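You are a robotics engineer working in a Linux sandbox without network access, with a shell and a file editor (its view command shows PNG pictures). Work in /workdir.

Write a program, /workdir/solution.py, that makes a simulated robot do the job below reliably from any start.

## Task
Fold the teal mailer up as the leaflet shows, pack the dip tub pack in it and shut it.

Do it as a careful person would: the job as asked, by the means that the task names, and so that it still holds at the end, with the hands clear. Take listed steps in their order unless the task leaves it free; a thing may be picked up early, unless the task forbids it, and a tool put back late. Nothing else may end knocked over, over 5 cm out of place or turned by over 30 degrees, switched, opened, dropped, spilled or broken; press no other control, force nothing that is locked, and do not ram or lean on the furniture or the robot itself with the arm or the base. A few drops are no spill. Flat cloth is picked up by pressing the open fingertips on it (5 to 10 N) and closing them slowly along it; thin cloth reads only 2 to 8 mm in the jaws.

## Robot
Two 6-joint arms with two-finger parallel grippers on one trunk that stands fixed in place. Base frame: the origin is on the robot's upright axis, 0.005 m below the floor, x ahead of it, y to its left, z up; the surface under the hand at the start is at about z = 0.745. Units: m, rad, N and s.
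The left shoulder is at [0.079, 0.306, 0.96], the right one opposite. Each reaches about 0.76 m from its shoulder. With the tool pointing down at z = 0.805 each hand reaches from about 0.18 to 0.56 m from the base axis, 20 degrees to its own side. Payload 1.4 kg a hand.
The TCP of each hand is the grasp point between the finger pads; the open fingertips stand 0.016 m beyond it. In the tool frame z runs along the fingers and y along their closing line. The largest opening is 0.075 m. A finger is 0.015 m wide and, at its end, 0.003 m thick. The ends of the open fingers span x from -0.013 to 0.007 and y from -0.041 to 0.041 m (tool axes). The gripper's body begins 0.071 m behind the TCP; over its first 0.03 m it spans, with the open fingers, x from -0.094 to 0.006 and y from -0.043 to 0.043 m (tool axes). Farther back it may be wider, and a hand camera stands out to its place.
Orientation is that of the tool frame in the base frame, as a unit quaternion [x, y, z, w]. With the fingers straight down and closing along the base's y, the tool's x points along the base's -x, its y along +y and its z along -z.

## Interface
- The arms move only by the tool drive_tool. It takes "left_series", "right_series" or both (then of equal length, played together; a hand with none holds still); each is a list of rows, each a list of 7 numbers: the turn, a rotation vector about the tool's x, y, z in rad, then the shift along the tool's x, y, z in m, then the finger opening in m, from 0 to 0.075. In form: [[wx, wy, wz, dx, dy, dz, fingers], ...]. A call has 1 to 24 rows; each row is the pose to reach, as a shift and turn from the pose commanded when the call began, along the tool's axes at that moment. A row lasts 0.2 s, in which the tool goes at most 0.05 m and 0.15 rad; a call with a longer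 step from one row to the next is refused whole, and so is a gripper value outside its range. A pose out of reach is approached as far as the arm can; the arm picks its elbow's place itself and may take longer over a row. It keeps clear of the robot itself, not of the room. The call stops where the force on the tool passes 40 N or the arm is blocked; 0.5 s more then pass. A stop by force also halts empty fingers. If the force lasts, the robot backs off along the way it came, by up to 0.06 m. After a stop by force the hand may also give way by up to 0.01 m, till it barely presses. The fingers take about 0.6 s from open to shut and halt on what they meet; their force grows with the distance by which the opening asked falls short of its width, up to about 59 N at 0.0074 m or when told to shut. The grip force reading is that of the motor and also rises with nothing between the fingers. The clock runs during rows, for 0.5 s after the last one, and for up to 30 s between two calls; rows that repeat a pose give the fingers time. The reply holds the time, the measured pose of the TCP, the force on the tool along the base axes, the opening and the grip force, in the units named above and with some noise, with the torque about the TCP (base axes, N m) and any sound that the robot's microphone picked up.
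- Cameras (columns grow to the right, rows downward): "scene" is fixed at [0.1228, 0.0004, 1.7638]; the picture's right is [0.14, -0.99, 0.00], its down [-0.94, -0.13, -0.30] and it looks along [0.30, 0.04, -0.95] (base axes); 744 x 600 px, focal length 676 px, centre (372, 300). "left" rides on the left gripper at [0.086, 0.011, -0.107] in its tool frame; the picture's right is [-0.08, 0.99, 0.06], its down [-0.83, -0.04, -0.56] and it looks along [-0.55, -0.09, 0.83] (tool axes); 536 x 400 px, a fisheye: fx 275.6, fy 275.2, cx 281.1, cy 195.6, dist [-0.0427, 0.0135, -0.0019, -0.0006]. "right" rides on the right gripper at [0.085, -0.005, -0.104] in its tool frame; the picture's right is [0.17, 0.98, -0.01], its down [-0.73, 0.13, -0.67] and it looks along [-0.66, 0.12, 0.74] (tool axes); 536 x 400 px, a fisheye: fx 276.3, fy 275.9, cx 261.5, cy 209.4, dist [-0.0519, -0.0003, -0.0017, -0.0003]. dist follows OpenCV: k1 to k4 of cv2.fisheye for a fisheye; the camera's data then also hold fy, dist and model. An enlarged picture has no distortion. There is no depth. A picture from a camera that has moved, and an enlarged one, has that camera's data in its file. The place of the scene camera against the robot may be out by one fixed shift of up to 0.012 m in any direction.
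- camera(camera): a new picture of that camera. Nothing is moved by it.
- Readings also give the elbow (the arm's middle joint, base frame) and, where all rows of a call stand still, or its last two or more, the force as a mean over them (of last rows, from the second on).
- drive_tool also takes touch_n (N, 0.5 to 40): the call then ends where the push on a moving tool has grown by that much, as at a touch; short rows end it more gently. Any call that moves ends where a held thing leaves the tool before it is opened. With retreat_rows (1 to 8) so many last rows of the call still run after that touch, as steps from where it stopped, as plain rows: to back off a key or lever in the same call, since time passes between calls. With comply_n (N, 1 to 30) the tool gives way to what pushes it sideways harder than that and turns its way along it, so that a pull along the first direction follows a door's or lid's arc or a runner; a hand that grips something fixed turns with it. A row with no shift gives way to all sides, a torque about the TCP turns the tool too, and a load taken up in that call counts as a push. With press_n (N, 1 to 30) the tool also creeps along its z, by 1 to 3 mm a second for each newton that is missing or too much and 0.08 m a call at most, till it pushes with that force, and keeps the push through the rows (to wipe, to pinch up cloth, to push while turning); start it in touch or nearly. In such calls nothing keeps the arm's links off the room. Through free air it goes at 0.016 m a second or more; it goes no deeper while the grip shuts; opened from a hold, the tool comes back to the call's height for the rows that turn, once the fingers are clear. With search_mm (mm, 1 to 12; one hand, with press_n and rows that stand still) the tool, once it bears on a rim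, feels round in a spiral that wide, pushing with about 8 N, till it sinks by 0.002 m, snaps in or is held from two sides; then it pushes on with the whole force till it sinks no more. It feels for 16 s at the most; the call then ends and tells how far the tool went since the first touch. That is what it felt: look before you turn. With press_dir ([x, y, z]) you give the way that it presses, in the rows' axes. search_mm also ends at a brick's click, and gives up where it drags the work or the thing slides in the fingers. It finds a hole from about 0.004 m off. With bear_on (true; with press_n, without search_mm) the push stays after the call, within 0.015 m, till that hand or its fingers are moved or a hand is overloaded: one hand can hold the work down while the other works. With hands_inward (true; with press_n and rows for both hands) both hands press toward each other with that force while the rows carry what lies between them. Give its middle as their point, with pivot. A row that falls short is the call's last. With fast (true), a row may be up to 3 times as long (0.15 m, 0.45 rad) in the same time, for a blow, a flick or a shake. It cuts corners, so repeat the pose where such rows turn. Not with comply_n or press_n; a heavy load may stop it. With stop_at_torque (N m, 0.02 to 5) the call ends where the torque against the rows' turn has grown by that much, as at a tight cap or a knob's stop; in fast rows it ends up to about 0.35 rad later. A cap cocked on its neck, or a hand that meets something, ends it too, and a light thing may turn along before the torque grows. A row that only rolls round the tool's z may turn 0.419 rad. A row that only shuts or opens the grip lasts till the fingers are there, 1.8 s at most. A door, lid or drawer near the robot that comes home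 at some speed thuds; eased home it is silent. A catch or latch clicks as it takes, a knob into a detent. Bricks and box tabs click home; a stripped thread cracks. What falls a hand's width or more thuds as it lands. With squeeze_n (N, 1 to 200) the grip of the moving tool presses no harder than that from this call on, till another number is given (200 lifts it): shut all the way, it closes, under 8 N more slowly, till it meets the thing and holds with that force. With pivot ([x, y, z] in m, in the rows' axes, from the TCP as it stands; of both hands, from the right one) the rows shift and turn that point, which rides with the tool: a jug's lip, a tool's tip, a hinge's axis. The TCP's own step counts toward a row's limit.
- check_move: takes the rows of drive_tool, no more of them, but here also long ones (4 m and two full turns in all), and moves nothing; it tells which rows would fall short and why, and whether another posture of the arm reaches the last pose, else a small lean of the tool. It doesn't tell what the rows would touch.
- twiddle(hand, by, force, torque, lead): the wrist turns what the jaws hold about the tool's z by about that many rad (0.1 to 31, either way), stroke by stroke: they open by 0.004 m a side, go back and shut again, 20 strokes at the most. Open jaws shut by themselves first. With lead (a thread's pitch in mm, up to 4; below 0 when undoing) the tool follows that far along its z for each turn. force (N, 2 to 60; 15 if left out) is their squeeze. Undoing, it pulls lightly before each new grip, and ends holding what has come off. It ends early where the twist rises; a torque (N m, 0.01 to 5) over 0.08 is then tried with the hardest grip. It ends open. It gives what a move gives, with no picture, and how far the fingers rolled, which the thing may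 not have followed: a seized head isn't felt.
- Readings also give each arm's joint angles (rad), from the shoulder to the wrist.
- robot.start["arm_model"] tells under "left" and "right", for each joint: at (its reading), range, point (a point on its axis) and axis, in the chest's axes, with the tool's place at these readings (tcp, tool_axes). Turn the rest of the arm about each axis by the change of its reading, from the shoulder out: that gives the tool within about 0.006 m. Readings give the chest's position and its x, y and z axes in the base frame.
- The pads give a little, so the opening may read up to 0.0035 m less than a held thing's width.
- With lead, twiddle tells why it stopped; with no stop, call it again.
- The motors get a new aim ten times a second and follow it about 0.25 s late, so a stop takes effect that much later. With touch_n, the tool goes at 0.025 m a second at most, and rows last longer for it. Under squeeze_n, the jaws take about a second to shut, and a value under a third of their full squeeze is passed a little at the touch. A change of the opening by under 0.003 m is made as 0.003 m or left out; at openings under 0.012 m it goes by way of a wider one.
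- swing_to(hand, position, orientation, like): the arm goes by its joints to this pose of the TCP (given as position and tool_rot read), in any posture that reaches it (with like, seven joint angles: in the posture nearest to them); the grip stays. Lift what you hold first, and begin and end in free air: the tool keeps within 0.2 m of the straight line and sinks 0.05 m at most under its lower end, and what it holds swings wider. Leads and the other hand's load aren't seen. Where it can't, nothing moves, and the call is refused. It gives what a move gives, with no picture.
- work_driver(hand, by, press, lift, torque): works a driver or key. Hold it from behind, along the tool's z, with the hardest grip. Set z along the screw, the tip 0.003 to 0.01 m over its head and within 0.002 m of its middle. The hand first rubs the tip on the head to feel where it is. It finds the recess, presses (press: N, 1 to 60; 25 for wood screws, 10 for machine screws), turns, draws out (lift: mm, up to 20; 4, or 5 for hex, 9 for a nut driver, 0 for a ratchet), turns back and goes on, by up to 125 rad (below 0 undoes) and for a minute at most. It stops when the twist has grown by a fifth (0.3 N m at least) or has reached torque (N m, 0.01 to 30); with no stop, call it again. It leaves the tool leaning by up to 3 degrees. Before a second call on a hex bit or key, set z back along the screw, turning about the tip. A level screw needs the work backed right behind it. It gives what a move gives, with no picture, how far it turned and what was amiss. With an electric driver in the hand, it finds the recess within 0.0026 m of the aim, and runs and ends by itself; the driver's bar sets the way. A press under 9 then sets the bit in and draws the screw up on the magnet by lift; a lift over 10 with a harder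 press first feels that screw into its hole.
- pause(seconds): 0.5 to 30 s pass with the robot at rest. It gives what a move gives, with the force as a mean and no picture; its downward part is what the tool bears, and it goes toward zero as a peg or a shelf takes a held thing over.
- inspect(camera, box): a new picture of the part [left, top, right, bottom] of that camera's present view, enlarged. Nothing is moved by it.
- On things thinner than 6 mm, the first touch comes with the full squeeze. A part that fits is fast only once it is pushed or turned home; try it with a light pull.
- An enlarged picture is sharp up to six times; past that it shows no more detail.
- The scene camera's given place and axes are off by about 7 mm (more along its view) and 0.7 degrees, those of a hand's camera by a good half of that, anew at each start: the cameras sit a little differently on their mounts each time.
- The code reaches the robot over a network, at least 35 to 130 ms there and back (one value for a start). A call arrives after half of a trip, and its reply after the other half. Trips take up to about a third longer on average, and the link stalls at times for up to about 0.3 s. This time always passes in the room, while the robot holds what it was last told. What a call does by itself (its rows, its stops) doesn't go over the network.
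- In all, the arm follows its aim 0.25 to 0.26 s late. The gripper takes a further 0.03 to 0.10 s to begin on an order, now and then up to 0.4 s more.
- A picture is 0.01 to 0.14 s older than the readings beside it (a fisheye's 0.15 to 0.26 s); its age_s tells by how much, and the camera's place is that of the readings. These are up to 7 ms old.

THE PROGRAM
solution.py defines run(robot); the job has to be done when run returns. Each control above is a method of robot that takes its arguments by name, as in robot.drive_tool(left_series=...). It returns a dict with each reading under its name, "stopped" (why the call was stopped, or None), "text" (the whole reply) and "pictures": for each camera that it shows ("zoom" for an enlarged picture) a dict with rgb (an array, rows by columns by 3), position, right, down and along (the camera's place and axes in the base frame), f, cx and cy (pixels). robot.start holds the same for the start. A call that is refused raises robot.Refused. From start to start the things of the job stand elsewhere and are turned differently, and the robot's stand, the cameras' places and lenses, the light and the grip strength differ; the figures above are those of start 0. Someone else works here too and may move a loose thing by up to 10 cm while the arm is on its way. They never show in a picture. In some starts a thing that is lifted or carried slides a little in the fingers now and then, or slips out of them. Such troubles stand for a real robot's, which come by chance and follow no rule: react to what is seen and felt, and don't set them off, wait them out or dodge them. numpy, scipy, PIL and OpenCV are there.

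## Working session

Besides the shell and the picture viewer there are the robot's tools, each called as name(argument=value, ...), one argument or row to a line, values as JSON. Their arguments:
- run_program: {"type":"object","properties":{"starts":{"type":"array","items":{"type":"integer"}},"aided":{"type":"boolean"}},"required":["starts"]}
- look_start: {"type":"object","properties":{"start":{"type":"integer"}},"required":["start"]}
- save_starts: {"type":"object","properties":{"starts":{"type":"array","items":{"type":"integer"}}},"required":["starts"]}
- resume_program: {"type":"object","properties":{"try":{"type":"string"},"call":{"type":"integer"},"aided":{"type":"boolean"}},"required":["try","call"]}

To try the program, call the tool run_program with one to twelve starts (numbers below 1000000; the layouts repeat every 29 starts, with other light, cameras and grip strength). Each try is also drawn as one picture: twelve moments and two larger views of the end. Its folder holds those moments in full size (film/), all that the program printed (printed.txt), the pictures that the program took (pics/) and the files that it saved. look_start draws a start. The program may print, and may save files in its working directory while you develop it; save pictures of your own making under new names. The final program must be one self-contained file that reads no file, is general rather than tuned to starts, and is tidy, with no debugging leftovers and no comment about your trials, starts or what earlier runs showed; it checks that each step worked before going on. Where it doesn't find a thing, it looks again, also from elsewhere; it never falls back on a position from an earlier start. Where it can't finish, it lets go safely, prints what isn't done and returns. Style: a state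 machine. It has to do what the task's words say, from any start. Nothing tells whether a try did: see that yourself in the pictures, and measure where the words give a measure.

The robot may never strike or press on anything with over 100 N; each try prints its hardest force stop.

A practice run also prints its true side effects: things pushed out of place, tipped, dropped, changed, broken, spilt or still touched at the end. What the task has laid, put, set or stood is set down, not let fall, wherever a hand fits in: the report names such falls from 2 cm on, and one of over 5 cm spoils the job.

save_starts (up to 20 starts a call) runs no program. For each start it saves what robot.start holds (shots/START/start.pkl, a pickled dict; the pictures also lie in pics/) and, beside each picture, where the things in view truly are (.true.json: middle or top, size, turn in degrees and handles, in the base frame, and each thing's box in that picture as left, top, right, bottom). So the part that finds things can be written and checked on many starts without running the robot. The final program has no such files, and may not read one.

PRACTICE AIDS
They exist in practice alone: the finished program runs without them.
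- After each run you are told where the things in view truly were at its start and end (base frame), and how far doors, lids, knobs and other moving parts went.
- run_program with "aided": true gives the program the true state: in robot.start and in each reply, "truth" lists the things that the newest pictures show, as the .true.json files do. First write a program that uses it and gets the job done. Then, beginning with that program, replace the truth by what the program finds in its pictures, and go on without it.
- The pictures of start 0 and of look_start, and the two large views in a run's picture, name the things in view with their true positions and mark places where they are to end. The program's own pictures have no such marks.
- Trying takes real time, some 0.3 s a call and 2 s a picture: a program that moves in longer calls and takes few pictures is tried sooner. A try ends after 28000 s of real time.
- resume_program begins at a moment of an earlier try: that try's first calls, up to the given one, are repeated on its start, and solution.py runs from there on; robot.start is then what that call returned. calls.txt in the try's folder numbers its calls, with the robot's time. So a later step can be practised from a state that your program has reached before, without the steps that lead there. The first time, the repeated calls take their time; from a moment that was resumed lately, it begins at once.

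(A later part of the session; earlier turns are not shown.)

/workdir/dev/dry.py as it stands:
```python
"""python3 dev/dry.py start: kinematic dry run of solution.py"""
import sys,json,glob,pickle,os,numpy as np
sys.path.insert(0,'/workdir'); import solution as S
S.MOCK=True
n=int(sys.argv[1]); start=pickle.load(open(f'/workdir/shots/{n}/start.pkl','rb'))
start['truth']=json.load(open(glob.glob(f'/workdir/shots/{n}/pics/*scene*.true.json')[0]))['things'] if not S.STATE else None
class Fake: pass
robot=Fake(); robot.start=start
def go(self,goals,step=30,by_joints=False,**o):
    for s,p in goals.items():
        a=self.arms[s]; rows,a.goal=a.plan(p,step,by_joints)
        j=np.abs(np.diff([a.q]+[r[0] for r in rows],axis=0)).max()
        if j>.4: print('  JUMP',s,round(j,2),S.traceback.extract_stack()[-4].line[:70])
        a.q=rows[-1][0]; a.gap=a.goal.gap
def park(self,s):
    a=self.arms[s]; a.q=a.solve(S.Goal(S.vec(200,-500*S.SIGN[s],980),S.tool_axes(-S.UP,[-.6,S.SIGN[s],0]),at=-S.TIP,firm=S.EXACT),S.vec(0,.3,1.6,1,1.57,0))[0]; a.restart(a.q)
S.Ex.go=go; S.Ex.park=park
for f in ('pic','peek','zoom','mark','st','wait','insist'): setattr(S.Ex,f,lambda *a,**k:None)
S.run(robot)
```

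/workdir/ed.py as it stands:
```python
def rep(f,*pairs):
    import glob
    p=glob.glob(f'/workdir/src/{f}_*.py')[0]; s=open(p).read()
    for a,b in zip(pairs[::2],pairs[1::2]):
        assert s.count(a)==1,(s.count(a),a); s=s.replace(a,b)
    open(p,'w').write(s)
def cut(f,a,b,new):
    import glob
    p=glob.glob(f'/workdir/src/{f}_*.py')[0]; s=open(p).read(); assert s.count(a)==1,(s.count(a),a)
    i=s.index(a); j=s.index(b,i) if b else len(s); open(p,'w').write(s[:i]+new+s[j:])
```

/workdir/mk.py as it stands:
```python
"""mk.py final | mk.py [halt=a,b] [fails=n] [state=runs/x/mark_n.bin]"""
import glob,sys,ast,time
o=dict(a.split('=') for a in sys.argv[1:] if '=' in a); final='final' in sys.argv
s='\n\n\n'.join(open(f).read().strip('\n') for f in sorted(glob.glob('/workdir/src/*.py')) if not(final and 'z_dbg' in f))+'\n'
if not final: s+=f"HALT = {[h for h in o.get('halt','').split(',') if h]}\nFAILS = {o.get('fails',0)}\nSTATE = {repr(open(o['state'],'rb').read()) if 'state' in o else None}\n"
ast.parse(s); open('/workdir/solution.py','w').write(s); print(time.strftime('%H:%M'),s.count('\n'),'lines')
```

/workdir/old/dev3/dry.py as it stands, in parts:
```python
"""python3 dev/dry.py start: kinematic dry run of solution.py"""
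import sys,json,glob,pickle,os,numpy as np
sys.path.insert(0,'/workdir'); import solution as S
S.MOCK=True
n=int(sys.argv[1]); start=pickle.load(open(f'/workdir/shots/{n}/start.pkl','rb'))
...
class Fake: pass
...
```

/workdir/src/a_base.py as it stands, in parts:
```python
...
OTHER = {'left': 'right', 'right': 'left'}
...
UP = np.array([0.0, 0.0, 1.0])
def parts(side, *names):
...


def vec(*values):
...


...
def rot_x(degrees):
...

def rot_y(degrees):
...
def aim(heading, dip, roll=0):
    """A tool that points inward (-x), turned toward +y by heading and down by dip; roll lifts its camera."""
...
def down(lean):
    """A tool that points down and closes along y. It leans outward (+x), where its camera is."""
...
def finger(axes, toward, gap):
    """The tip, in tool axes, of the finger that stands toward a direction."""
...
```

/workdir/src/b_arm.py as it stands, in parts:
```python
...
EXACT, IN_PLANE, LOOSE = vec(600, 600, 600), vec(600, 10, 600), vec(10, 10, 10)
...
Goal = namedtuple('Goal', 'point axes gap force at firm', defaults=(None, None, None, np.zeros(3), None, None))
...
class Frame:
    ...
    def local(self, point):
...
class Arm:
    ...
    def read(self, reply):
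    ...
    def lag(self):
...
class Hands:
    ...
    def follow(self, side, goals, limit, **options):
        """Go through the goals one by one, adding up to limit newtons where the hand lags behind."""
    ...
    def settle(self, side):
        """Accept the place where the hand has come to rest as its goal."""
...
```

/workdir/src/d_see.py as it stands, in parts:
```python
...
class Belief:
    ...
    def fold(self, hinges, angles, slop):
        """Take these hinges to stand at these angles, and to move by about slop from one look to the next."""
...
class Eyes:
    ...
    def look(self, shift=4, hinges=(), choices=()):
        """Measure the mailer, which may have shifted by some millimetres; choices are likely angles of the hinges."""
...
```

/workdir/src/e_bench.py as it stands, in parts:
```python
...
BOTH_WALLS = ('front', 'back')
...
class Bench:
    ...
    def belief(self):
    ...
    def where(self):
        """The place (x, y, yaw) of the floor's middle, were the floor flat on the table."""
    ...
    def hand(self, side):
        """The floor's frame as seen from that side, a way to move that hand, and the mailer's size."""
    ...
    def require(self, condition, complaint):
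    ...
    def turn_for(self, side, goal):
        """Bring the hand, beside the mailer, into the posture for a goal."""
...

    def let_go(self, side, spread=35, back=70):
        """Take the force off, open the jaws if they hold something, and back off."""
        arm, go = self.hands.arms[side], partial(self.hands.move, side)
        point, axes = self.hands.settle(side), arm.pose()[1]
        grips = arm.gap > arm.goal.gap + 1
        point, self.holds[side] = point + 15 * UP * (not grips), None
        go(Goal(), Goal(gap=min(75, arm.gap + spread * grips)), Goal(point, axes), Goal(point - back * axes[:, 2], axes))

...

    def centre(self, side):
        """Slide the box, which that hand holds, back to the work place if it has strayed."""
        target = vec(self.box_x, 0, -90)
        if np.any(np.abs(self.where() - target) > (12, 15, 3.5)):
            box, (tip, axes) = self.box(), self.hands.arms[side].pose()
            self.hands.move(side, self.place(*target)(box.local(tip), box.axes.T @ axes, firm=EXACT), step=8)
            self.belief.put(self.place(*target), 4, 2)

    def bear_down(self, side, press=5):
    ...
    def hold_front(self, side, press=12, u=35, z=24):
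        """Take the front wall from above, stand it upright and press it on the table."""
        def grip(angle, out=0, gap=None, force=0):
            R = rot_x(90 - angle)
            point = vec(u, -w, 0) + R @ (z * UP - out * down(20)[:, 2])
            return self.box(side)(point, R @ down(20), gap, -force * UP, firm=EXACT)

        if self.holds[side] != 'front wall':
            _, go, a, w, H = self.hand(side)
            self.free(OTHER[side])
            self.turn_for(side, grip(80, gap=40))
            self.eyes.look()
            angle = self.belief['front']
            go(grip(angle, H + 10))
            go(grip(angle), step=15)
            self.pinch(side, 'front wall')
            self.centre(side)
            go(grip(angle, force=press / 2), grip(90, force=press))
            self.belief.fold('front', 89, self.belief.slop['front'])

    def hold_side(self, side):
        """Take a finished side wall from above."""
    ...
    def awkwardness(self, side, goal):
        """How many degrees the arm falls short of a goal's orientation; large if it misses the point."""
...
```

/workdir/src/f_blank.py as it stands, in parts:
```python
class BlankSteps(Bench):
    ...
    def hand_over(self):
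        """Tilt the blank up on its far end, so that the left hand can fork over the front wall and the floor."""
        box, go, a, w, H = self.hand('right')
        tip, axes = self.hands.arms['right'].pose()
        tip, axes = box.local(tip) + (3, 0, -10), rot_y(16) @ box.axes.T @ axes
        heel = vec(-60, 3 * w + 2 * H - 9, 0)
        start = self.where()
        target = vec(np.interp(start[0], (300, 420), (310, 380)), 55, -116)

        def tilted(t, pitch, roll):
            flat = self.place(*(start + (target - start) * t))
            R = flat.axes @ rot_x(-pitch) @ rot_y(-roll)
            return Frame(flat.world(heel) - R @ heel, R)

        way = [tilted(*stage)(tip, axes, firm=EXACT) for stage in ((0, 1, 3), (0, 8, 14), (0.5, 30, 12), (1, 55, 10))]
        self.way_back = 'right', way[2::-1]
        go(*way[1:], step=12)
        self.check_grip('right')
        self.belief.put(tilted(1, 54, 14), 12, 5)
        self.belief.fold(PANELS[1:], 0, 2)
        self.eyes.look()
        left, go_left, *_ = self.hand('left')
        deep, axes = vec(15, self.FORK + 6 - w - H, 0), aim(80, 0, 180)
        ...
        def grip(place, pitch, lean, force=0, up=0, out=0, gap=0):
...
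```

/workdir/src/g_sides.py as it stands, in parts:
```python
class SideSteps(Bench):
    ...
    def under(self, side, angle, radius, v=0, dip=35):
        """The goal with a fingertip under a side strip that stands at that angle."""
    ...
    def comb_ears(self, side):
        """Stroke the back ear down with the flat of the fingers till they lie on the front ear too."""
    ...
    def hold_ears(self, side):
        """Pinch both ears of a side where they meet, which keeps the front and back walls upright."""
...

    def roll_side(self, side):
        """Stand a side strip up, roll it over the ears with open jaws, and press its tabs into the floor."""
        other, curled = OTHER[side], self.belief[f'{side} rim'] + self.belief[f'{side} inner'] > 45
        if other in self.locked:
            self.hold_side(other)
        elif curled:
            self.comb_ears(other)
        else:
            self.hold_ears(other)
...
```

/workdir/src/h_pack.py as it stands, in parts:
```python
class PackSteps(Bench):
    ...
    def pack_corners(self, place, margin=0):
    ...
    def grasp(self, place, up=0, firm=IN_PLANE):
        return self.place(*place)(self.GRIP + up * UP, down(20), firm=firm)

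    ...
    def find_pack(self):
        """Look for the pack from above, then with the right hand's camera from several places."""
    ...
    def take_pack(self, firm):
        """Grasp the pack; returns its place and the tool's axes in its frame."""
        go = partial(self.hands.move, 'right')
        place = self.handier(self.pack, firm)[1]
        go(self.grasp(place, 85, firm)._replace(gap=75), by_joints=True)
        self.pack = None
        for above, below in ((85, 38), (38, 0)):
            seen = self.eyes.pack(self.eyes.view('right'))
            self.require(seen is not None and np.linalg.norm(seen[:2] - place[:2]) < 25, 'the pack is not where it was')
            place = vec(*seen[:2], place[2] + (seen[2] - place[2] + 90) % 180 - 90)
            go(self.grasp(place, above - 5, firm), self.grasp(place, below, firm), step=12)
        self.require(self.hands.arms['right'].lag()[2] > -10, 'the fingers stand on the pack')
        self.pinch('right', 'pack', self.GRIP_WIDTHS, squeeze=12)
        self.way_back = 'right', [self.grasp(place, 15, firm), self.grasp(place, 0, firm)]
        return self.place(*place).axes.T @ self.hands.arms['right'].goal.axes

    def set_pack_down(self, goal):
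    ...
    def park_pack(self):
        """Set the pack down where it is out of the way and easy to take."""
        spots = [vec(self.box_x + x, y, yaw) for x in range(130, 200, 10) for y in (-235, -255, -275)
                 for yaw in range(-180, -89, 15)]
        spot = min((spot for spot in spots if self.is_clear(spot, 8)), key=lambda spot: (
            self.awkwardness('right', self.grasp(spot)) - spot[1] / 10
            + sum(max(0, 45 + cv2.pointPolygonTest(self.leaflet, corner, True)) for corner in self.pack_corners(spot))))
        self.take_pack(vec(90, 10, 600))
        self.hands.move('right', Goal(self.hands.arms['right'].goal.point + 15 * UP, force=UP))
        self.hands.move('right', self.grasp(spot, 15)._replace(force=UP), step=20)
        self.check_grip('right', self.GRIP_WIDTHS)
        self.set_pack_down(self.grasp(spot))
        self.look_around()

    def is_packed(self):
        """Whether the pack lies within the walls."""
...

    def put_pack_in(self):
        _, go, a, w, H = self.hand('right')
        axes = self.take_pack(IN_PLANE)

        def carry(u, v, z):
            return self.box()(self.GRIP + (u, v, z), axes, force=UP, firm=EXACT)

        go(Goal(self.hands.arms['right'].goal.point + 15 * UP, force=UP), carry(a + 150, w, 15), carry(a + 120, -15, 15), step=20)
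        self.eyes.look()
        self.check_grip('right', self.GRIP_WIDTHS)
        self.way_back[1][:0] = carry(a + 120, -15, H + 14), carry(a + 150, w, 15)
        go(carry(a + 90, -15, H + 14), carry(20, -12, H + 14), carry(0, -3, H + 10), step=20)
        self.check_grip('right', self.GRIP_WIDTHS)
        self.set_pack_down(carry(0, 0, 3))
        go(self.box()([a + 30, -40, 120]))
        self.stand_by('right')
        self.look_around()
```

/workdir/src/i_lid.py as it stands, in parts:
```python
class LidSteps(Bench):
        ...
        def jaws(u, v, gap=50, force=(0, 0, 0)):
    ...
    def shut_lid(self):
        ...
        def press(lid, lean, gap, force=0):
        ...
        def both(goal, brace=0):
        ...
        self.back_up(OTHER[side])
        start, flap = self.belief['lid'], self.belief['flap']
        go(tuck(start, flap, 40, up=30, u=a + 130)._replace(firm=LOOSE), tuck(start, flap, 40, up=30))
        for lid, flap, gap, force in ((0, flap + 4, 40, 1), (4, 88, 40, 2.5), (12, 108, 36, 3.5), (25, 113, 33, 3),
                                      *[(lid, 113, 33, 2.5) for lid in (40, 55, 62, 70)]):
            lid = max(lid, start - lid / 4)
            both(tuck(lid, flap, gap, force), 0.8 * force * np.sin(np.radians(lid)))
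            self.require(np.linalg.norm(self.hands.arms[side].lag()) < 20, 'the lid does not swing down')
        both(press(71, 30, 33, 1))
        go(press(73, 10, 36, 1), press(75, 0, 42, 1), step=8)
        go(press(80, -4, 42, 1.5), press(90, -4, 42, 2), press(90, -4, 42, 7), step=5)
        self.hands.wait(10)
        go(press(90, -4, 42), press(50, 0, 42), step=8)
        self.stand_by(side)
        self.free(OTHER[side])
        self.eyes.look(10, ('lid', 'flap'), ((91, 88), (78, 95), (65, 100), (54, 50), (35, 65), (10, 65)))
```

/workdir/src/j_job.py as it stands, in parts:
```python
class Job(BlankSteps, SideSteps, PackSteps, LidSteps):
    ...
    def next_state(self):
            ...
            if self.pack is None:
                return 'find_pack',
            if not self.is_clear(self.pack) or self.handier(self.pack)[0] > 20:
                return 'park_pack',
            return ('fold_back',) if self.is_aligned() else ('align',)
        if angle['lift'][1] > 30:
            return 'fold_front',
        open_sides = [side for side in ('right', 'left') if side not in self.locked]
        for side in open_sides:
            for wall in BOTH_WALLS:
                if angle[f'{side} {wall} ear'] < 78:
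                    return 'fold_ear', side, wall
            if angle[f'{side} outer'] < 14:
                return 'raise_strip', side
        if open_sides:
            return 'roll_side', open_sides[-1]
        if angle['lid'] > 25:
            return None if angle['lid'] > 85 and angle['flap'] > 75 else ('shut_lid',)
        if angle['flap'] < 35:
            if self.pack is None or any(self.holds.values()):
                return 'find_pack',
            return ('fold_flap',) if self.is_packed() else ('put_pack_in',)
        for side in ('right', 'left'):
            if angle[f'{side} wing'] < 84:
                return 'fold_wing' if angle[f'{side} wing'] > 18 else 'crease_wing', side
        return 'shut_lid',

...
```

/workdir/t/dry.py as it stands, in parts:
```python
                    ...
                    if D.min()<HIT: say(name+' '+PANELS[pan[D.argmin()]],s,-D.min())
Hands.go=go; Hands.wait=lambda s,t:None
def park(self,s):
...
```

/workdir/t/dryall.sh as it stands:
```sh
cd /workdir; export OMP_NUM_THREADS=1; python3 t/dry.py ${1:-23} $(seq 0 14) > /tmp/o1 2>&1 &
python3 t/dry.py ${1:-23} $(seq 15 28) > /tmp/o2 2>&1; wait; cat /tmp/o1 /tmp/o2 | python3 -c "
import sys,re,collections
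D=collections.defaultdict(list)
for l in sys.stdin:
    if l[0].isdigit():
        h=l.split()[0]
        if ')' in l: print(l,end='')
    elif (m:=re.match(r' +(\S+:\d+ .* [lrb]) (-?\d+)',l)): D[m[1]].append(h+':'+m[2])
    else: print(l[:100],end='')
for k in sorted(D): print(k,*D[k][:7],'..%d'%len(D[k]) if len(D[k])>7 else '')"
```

```bash
cd /workdir && python3 - <<'E'
from ed import *
cut('g','    def roll_side',None,'''    def is_curled(self, side):
        return self.belief[f'{side} rim'] + self.belief[f'{side} inner'] > 45

    def straddle(self, side, z, gap, dip=90, force=0, out=0):
        """The goal with a finger on each face of a side wall."""
        axes, point = rot_x(40) @ aim(0, dip), (self.belief['size'][0] + 1.5 + out, 0, z)
        return self.box(side)(point, axes, gap, -force * UP, finger(axes, (1, 0, 0), gap), IN_PLANE)

    def roll_side(self, side):
        """Roll a side strip over the ears, squeeze the doubled wall and press its tabs into the floor."""
        _, go, a, w, H = self.hand(side)
        other, straddle = OTHER[side], partial(self.straddle, side)
        if other in self.locked:
            self.hold_side(other)
        elif self.is_curled(side):
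            self.comb_ears(other)
        else:
            self.hold_ears(other)
        self.turn_for(side, self.under(side, 0, 0))
        self.eyes.look()
        self.curl_strip(side)
        self.belief.fold(parts(side, 'front ear', 'back ear'), 92, 0.5)
        for squeeze in (9, 15, 18):
            go(straddle(H - 38, 18), straddle(H - 38, 18), straddle(H - 40, 32), squeeze_n=200)
            self.hands.follow(side, [straddle(H - 41, 30, force=3)], 8, step=5)
            go(*[straddle(H - 41, gap, 92) for gap in (22, 16, 10, 0, 0, 0)])
            if self.hands.arms[side].gap < 12:
                self.belief.fold(parts(side, 'outer', 'rim', 'inner'), (90, 75, 104), 5)
                self.press_tabs(side, squeeze)
            if self.hands.clicks:
                break
        self.require(self.hands.clicks, f'the tabs of the {side} wall do not click')
        self.locked.add(side)
        self.holds[side], self.hands.clicks = 'side wall', 0
        self.belief.fold(parts(side, 'front ear', 'back ear', 'outer', 'rim', 'inner'), (90, 90, 90, 80, 100), 0.5)
        self.belief.fold(BOTH_WALLS, 89.5, 0.3)
        self.bear_down(side)

    def curl_strip(self, side):
        """Stand a side strip up and lead its far half round and down into the box with open jaws."""
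        box, go, a, w, H = self.hand(side)
        straddle = partial(self.straddle, side)

        def curl(angle, gap, dip, force=0, outer=90, off=0):
            axes, R = rot_x(40) @ aim(0, dip), rot_y(90 - outer - angle)
            point = vec(a, 0, 0) + rot_y(90 - outer) @ (-3 * min(1, angle / 90), 0, H) + R @ (3 + off, 0, 30)
            return box(point, axes, gap, R @ (-force, 0, 0), finger(axes, (-1, 0, 0), gap), IN_PLANE)

        outer, rim, inner = (self.belief[hinge] for hinge in parts(side, 'outer', 'rim', 'inner'))
        if rim + inner > 145:
            go(straddle(H + 30, 55, out=14))
            go(straddle(H - 25, 55, out=14), straddle(H - 38, 32), step=8)
            return
        if self.is_curled(side):
            go(curl(rim + inner, 55, 45, outer=outer, off=45))
            go(curl(rim + inner, 55, 45, outer=outer, off=3), curl(92, 48, 55, outer=70, off=2), step=8)
        else:
            go(self.under(side, 8, 2 * H + 25, -20))
            go(self.under(side, 12, 2 * H - 10, -20), self.under(side, 30, 2 * H - 12, -13), self.under(side, 50, 2 * H - 14, -7),
               self.under(side, 70, H + 36, 0, 42), curl(-20, 15, 50), curl(0, 30, 55, 1), step=8)
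            go(curl(30, 40, 60, 2), curl(60, 40, 65, 2), step=6)
        self.belief.fold(parts(side, 'outer', 'rim', 'inner'), (48, 57, 58), 5)
        go(curl(90, 40, 68, 2), curl(112, 36, 75, 2), curl(135, 30, 82, 2), step=6)
        go(straddle(H - 32, 28, 88, 2), straddle(H - 40, 28, 90, 2), step=5)

    def press_tabs(self, side, squeeze):
        """Take the doubled wall higher up and slide down it with a light grip till both tabs have clicked."""
        go, point = partial(self.hands.move, side), self.hands.settle(side)
        go(Goal(gap=16), Goal(), Goal(point + (26 - self.box().local(point)[2]) * UP), step=6)
        go(Goal(gap=0), Goal(), Goal())
        go(Goal(), Goal(), squeeze_n=squeeze)
        for force in (16, 22, 26, 30):
            go(Goal(force=-force * UP))
            if self.hands.clicks > 1 or self.box().local(self.hands.settle(side))[2] < 6:
                break
''')
rep('e',"grip(80, gap=40)","grip(80, gap=34)","spread=35, back=70","spread=30, back=70",
 "target = vec(self.box_x, 0, -90)\n        if np.any","target = vec(self.box_x, y, -90)\n        if np.any","def centre(self, side):","def centre(self, side, y=0):")
rep('h','''            self.require(seen is not None and np.linalg.norm(seen[:2] - place[:2]) < 25, 'the pack is not where it was')
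            place = vec(*seen[:2], place[2] + (seen[2] - place[2] + 90) % 180 - 90)
''','''            if seen is not None or below:
                self.require(seen is not None and np.linalg.norm(seen[:2] - place[:2]) < 28, 'the pack is not where it was')
                place = vec(*seen[:2], place[2] + (seen[2] - place[2] + 90) % 180 - 90)
''','''    def put_pack_in(self):
''','''    def room_lacking(self):
        """How far the box would have to move left for the hand to reach the pack past it."""
        return self.pack_corners(self.pack)[:, 1].max() + 175 - self.where()[1]

    def make_room(self):
        y = self.where()[1] + self.room_lacking() + 30
        self.hold_side('left')
        self.centre('left', y)
        self.find_pack()

    def put_pack_in(self):
''','''        def carry(u, v, z):
            return self.box()(self.GRIP + (u, v, z), axes, force=UP, firm=EXACT)
''','''        def carry(u, v, z, tilt=0):
            """The tilt keeps the wrist off the upright lid."""
            return self.box()(self.GRIP + (u, v, z), rot_x(tilt) @ axes, force=UP, firm=EXACT)
''',"go(carry(a + 90, -15, H + 14), carry(20, -12, H + 14), carry(0, -3, H + 10), step=20)","go(carry(a + 90, -15, H + 17, 9), carry(20, -5, H + 17, 9), carry(0, 3, H + 13, 9), step=20)",
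"self.set_pack_down(carry(0, 0, 3))","self.set_pack_down(carry(0, 4, 6, 8))")
rep('i',"""        both(press(71, 30, 33, 1))
""","""        self.require(self.hands.arms[side].lag()[2] > -9, 'the flap does not go in')
        both(press(71, 30, 33, 1))
""","go(press(90, -4, 42), press(50, 0, 42), step=8)","go(press(90, -4, 42), press(70, 0, 42), self.box(side)([0, -w, H + 100]), step=10)")
rep('j',"        for side in open_sides:\n","        for side in [side for side in open_sides if not self.is_curled(side)]:\n",
"""            return ('fold_flap',) if self.is_packed() else ('put_pack_in',)
""","""            if self.is_packed():
                return 'fold_flap',
            return ('make_room',) if self.room_lacking() > 0 else ('put_pack_in',)
""")
s=open('t/dry.py').read()
s=s.replace("Hands.go=go;","Hands.clicks=property(lambda s:2,lambda s,v:None); Hands.go=go;")
open('t/dry.py','w').write(s)
E
NOISE=2 sh t/dryall.sh | grep -v PACK; grep -E "STATE|LOOK.*look_around" runs/088_start10/log.txt | sed -n '6,13p' | cut -c1-80
```

```text
fold_flap:22 ARMS b 16:-2 
fold_flap:24 ARMS b 16:-2 
hand_over:123 UNMET r 11:18 
park_pack:68 jump r 3:92 
put_pack_in:97 jump r 20:99 
shut_lid:128 jump r 2:46 24:49 
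take_pack:48 LEAFLET r 6:-14 
take_pack:48 dev r 8:25 20:42 
  LOOK8 look_around:938 ok 247/248 [369 78 -134] d[3 -1 -1] dyaw-0  0s
STATE align call 64 t=92 real=110
  LOOK10 look_around:938 ok 275/275 [380 69 -103] d[3 -1 -1] dyaw0  0s
STATE align call 83 t=123 real=156
  LOOK12 look_around:938 ok 275/275 [385 68 -97] d[3 -2 -2] dyaw-0  0s
STATE align call 102 t=153 real=196
  LOOK14 look_around:938 ok 275/275 [385 69 -95] d[3 -2 -2] dyaw-0  0s
STATE fold_back call 121 t=183 real=234
```

```bash
cd /workdir && NOISE=2 python3 t/dry.py 25 11 | grep UNMET; NOISE=2 SHOW=put_pack_in python3 t/dry.py 25 20 | grep -E "^(take_pack|put_pack|set_pack)"; NOISE=2 SHOW=pinch_strip python3 t/dry.py 25 11 | grep " r " | tail -3
```

```text
    hand_over:123 UNMET r 18 [-0.3 0.6 2.0 1.5 0.2 0.1]
take_pack:41 r [0.10 1.31 0.22 1.19 1.65 0.17]
take_pack:48 r [0.09 1.45 0.12 1.18 1.65 0.17]
take_pack:48 r [0.09 1.52 0.12 1.13 1.64 0.17]
put_pack_in:97 r [0.17 0.65 1.75 0.64 1.32 -1.39]
put_pack_in:101 r [0.65 0.73 1.39 0.66 1.45 -0.91]
set_pack_down:55 r [0.64 0.85 1.45 0.50 1.44 -0.91]
set_pack_down:57 r [0.64 0.74 1.33 0.72 1.44 -0.91]
put_pack_in:104 r [0.42 0.36 1.83 0.65 1.38 -1.13]
put_pack_in:105 r [0.07 0.25 1.92 0.76 1.32 -1.49]
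pinch:52 r [0.04 0.90 2.22 0.24 0.46 -0.15]
    hand_over:123 UNMET r 18 [-0.3 0.6 2.0 1.5 0.2 0.1]
    fold_ear:26 PACK r -11 
```

```bash
cd /workdir && python3 - <<'E'
from ed import *
rep('h','''        return self.place(*place)(self.GRIP + up * UP, down(20), firm=firm)''','''        lean = np.interp(np.linalg.norm(place[:2] - self.hands.arms['right'].points[0, :2]), (470, 560), (20, 35))
        return self.place(*place)(self.GRIP + up * UP, down(lean), firm=firm)''',
"self.awkwardness('right', self.grasp(spot)) - spot[1] / 10","self.awkwardness('right', self.grasp(spot)) + spot[0] / 30 - spot[1] / 10")
rep('f',"55, -116)","55, -114)","""        way = [tilted(*stage)""","""        while target[1] < 100 and self.awkwardness('right', tilted(1, 58, 10)(tip, axes, firm=EXACT)) > 1:
            target += (6, 15, -1)
        way = [tilted(*stage)""")
E
for z in 2 4; do NOISE=$z sh t/dryall.sh | grep -v "PACK r [0-9]*:-"; done; python3 mk.py fails=2
```

```text
fold_flap:22 ARMS b 16:-2 
fold_flap:24 ARMS b 16:-2 
park_pack:69 jump r 3:142 8:48 
shut_lid:128 jump r 2:46 24:49 
take_pack:49 dev r 20:28 
fold_ear:25 LEAFLET r 6:-12 
fold_ear:26 LEAFLET r 6:-12 
park_pack:69 jump r 3:145 8:48 20:45 
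shut_lid:128 jump l 21:47 
shut_lid:128 jump r 24:46 
19:01 1796 lines
```

```bash
cd /workdir && ls && wc -l src/*.py solution.py
```

```text
dev
ed.py
lg.sh
mk.py
old
old_src_085
old_src_087
pics
runs
shots
solution.py
src
start0
t
view
    78 src/a_base.py
   299 src/b_arm.py
   114 src/c_model.py
   367 src/d_see.py
   133 src/e_bench.py
   199 src/f_blank.py
   176 src/g_sides.py
   107 src/h_pack.py
   129 src/i_lid.py
    86 src/j_job.py
   104 src/z_dbg.py
  1796 solution.py
  3588 total
```

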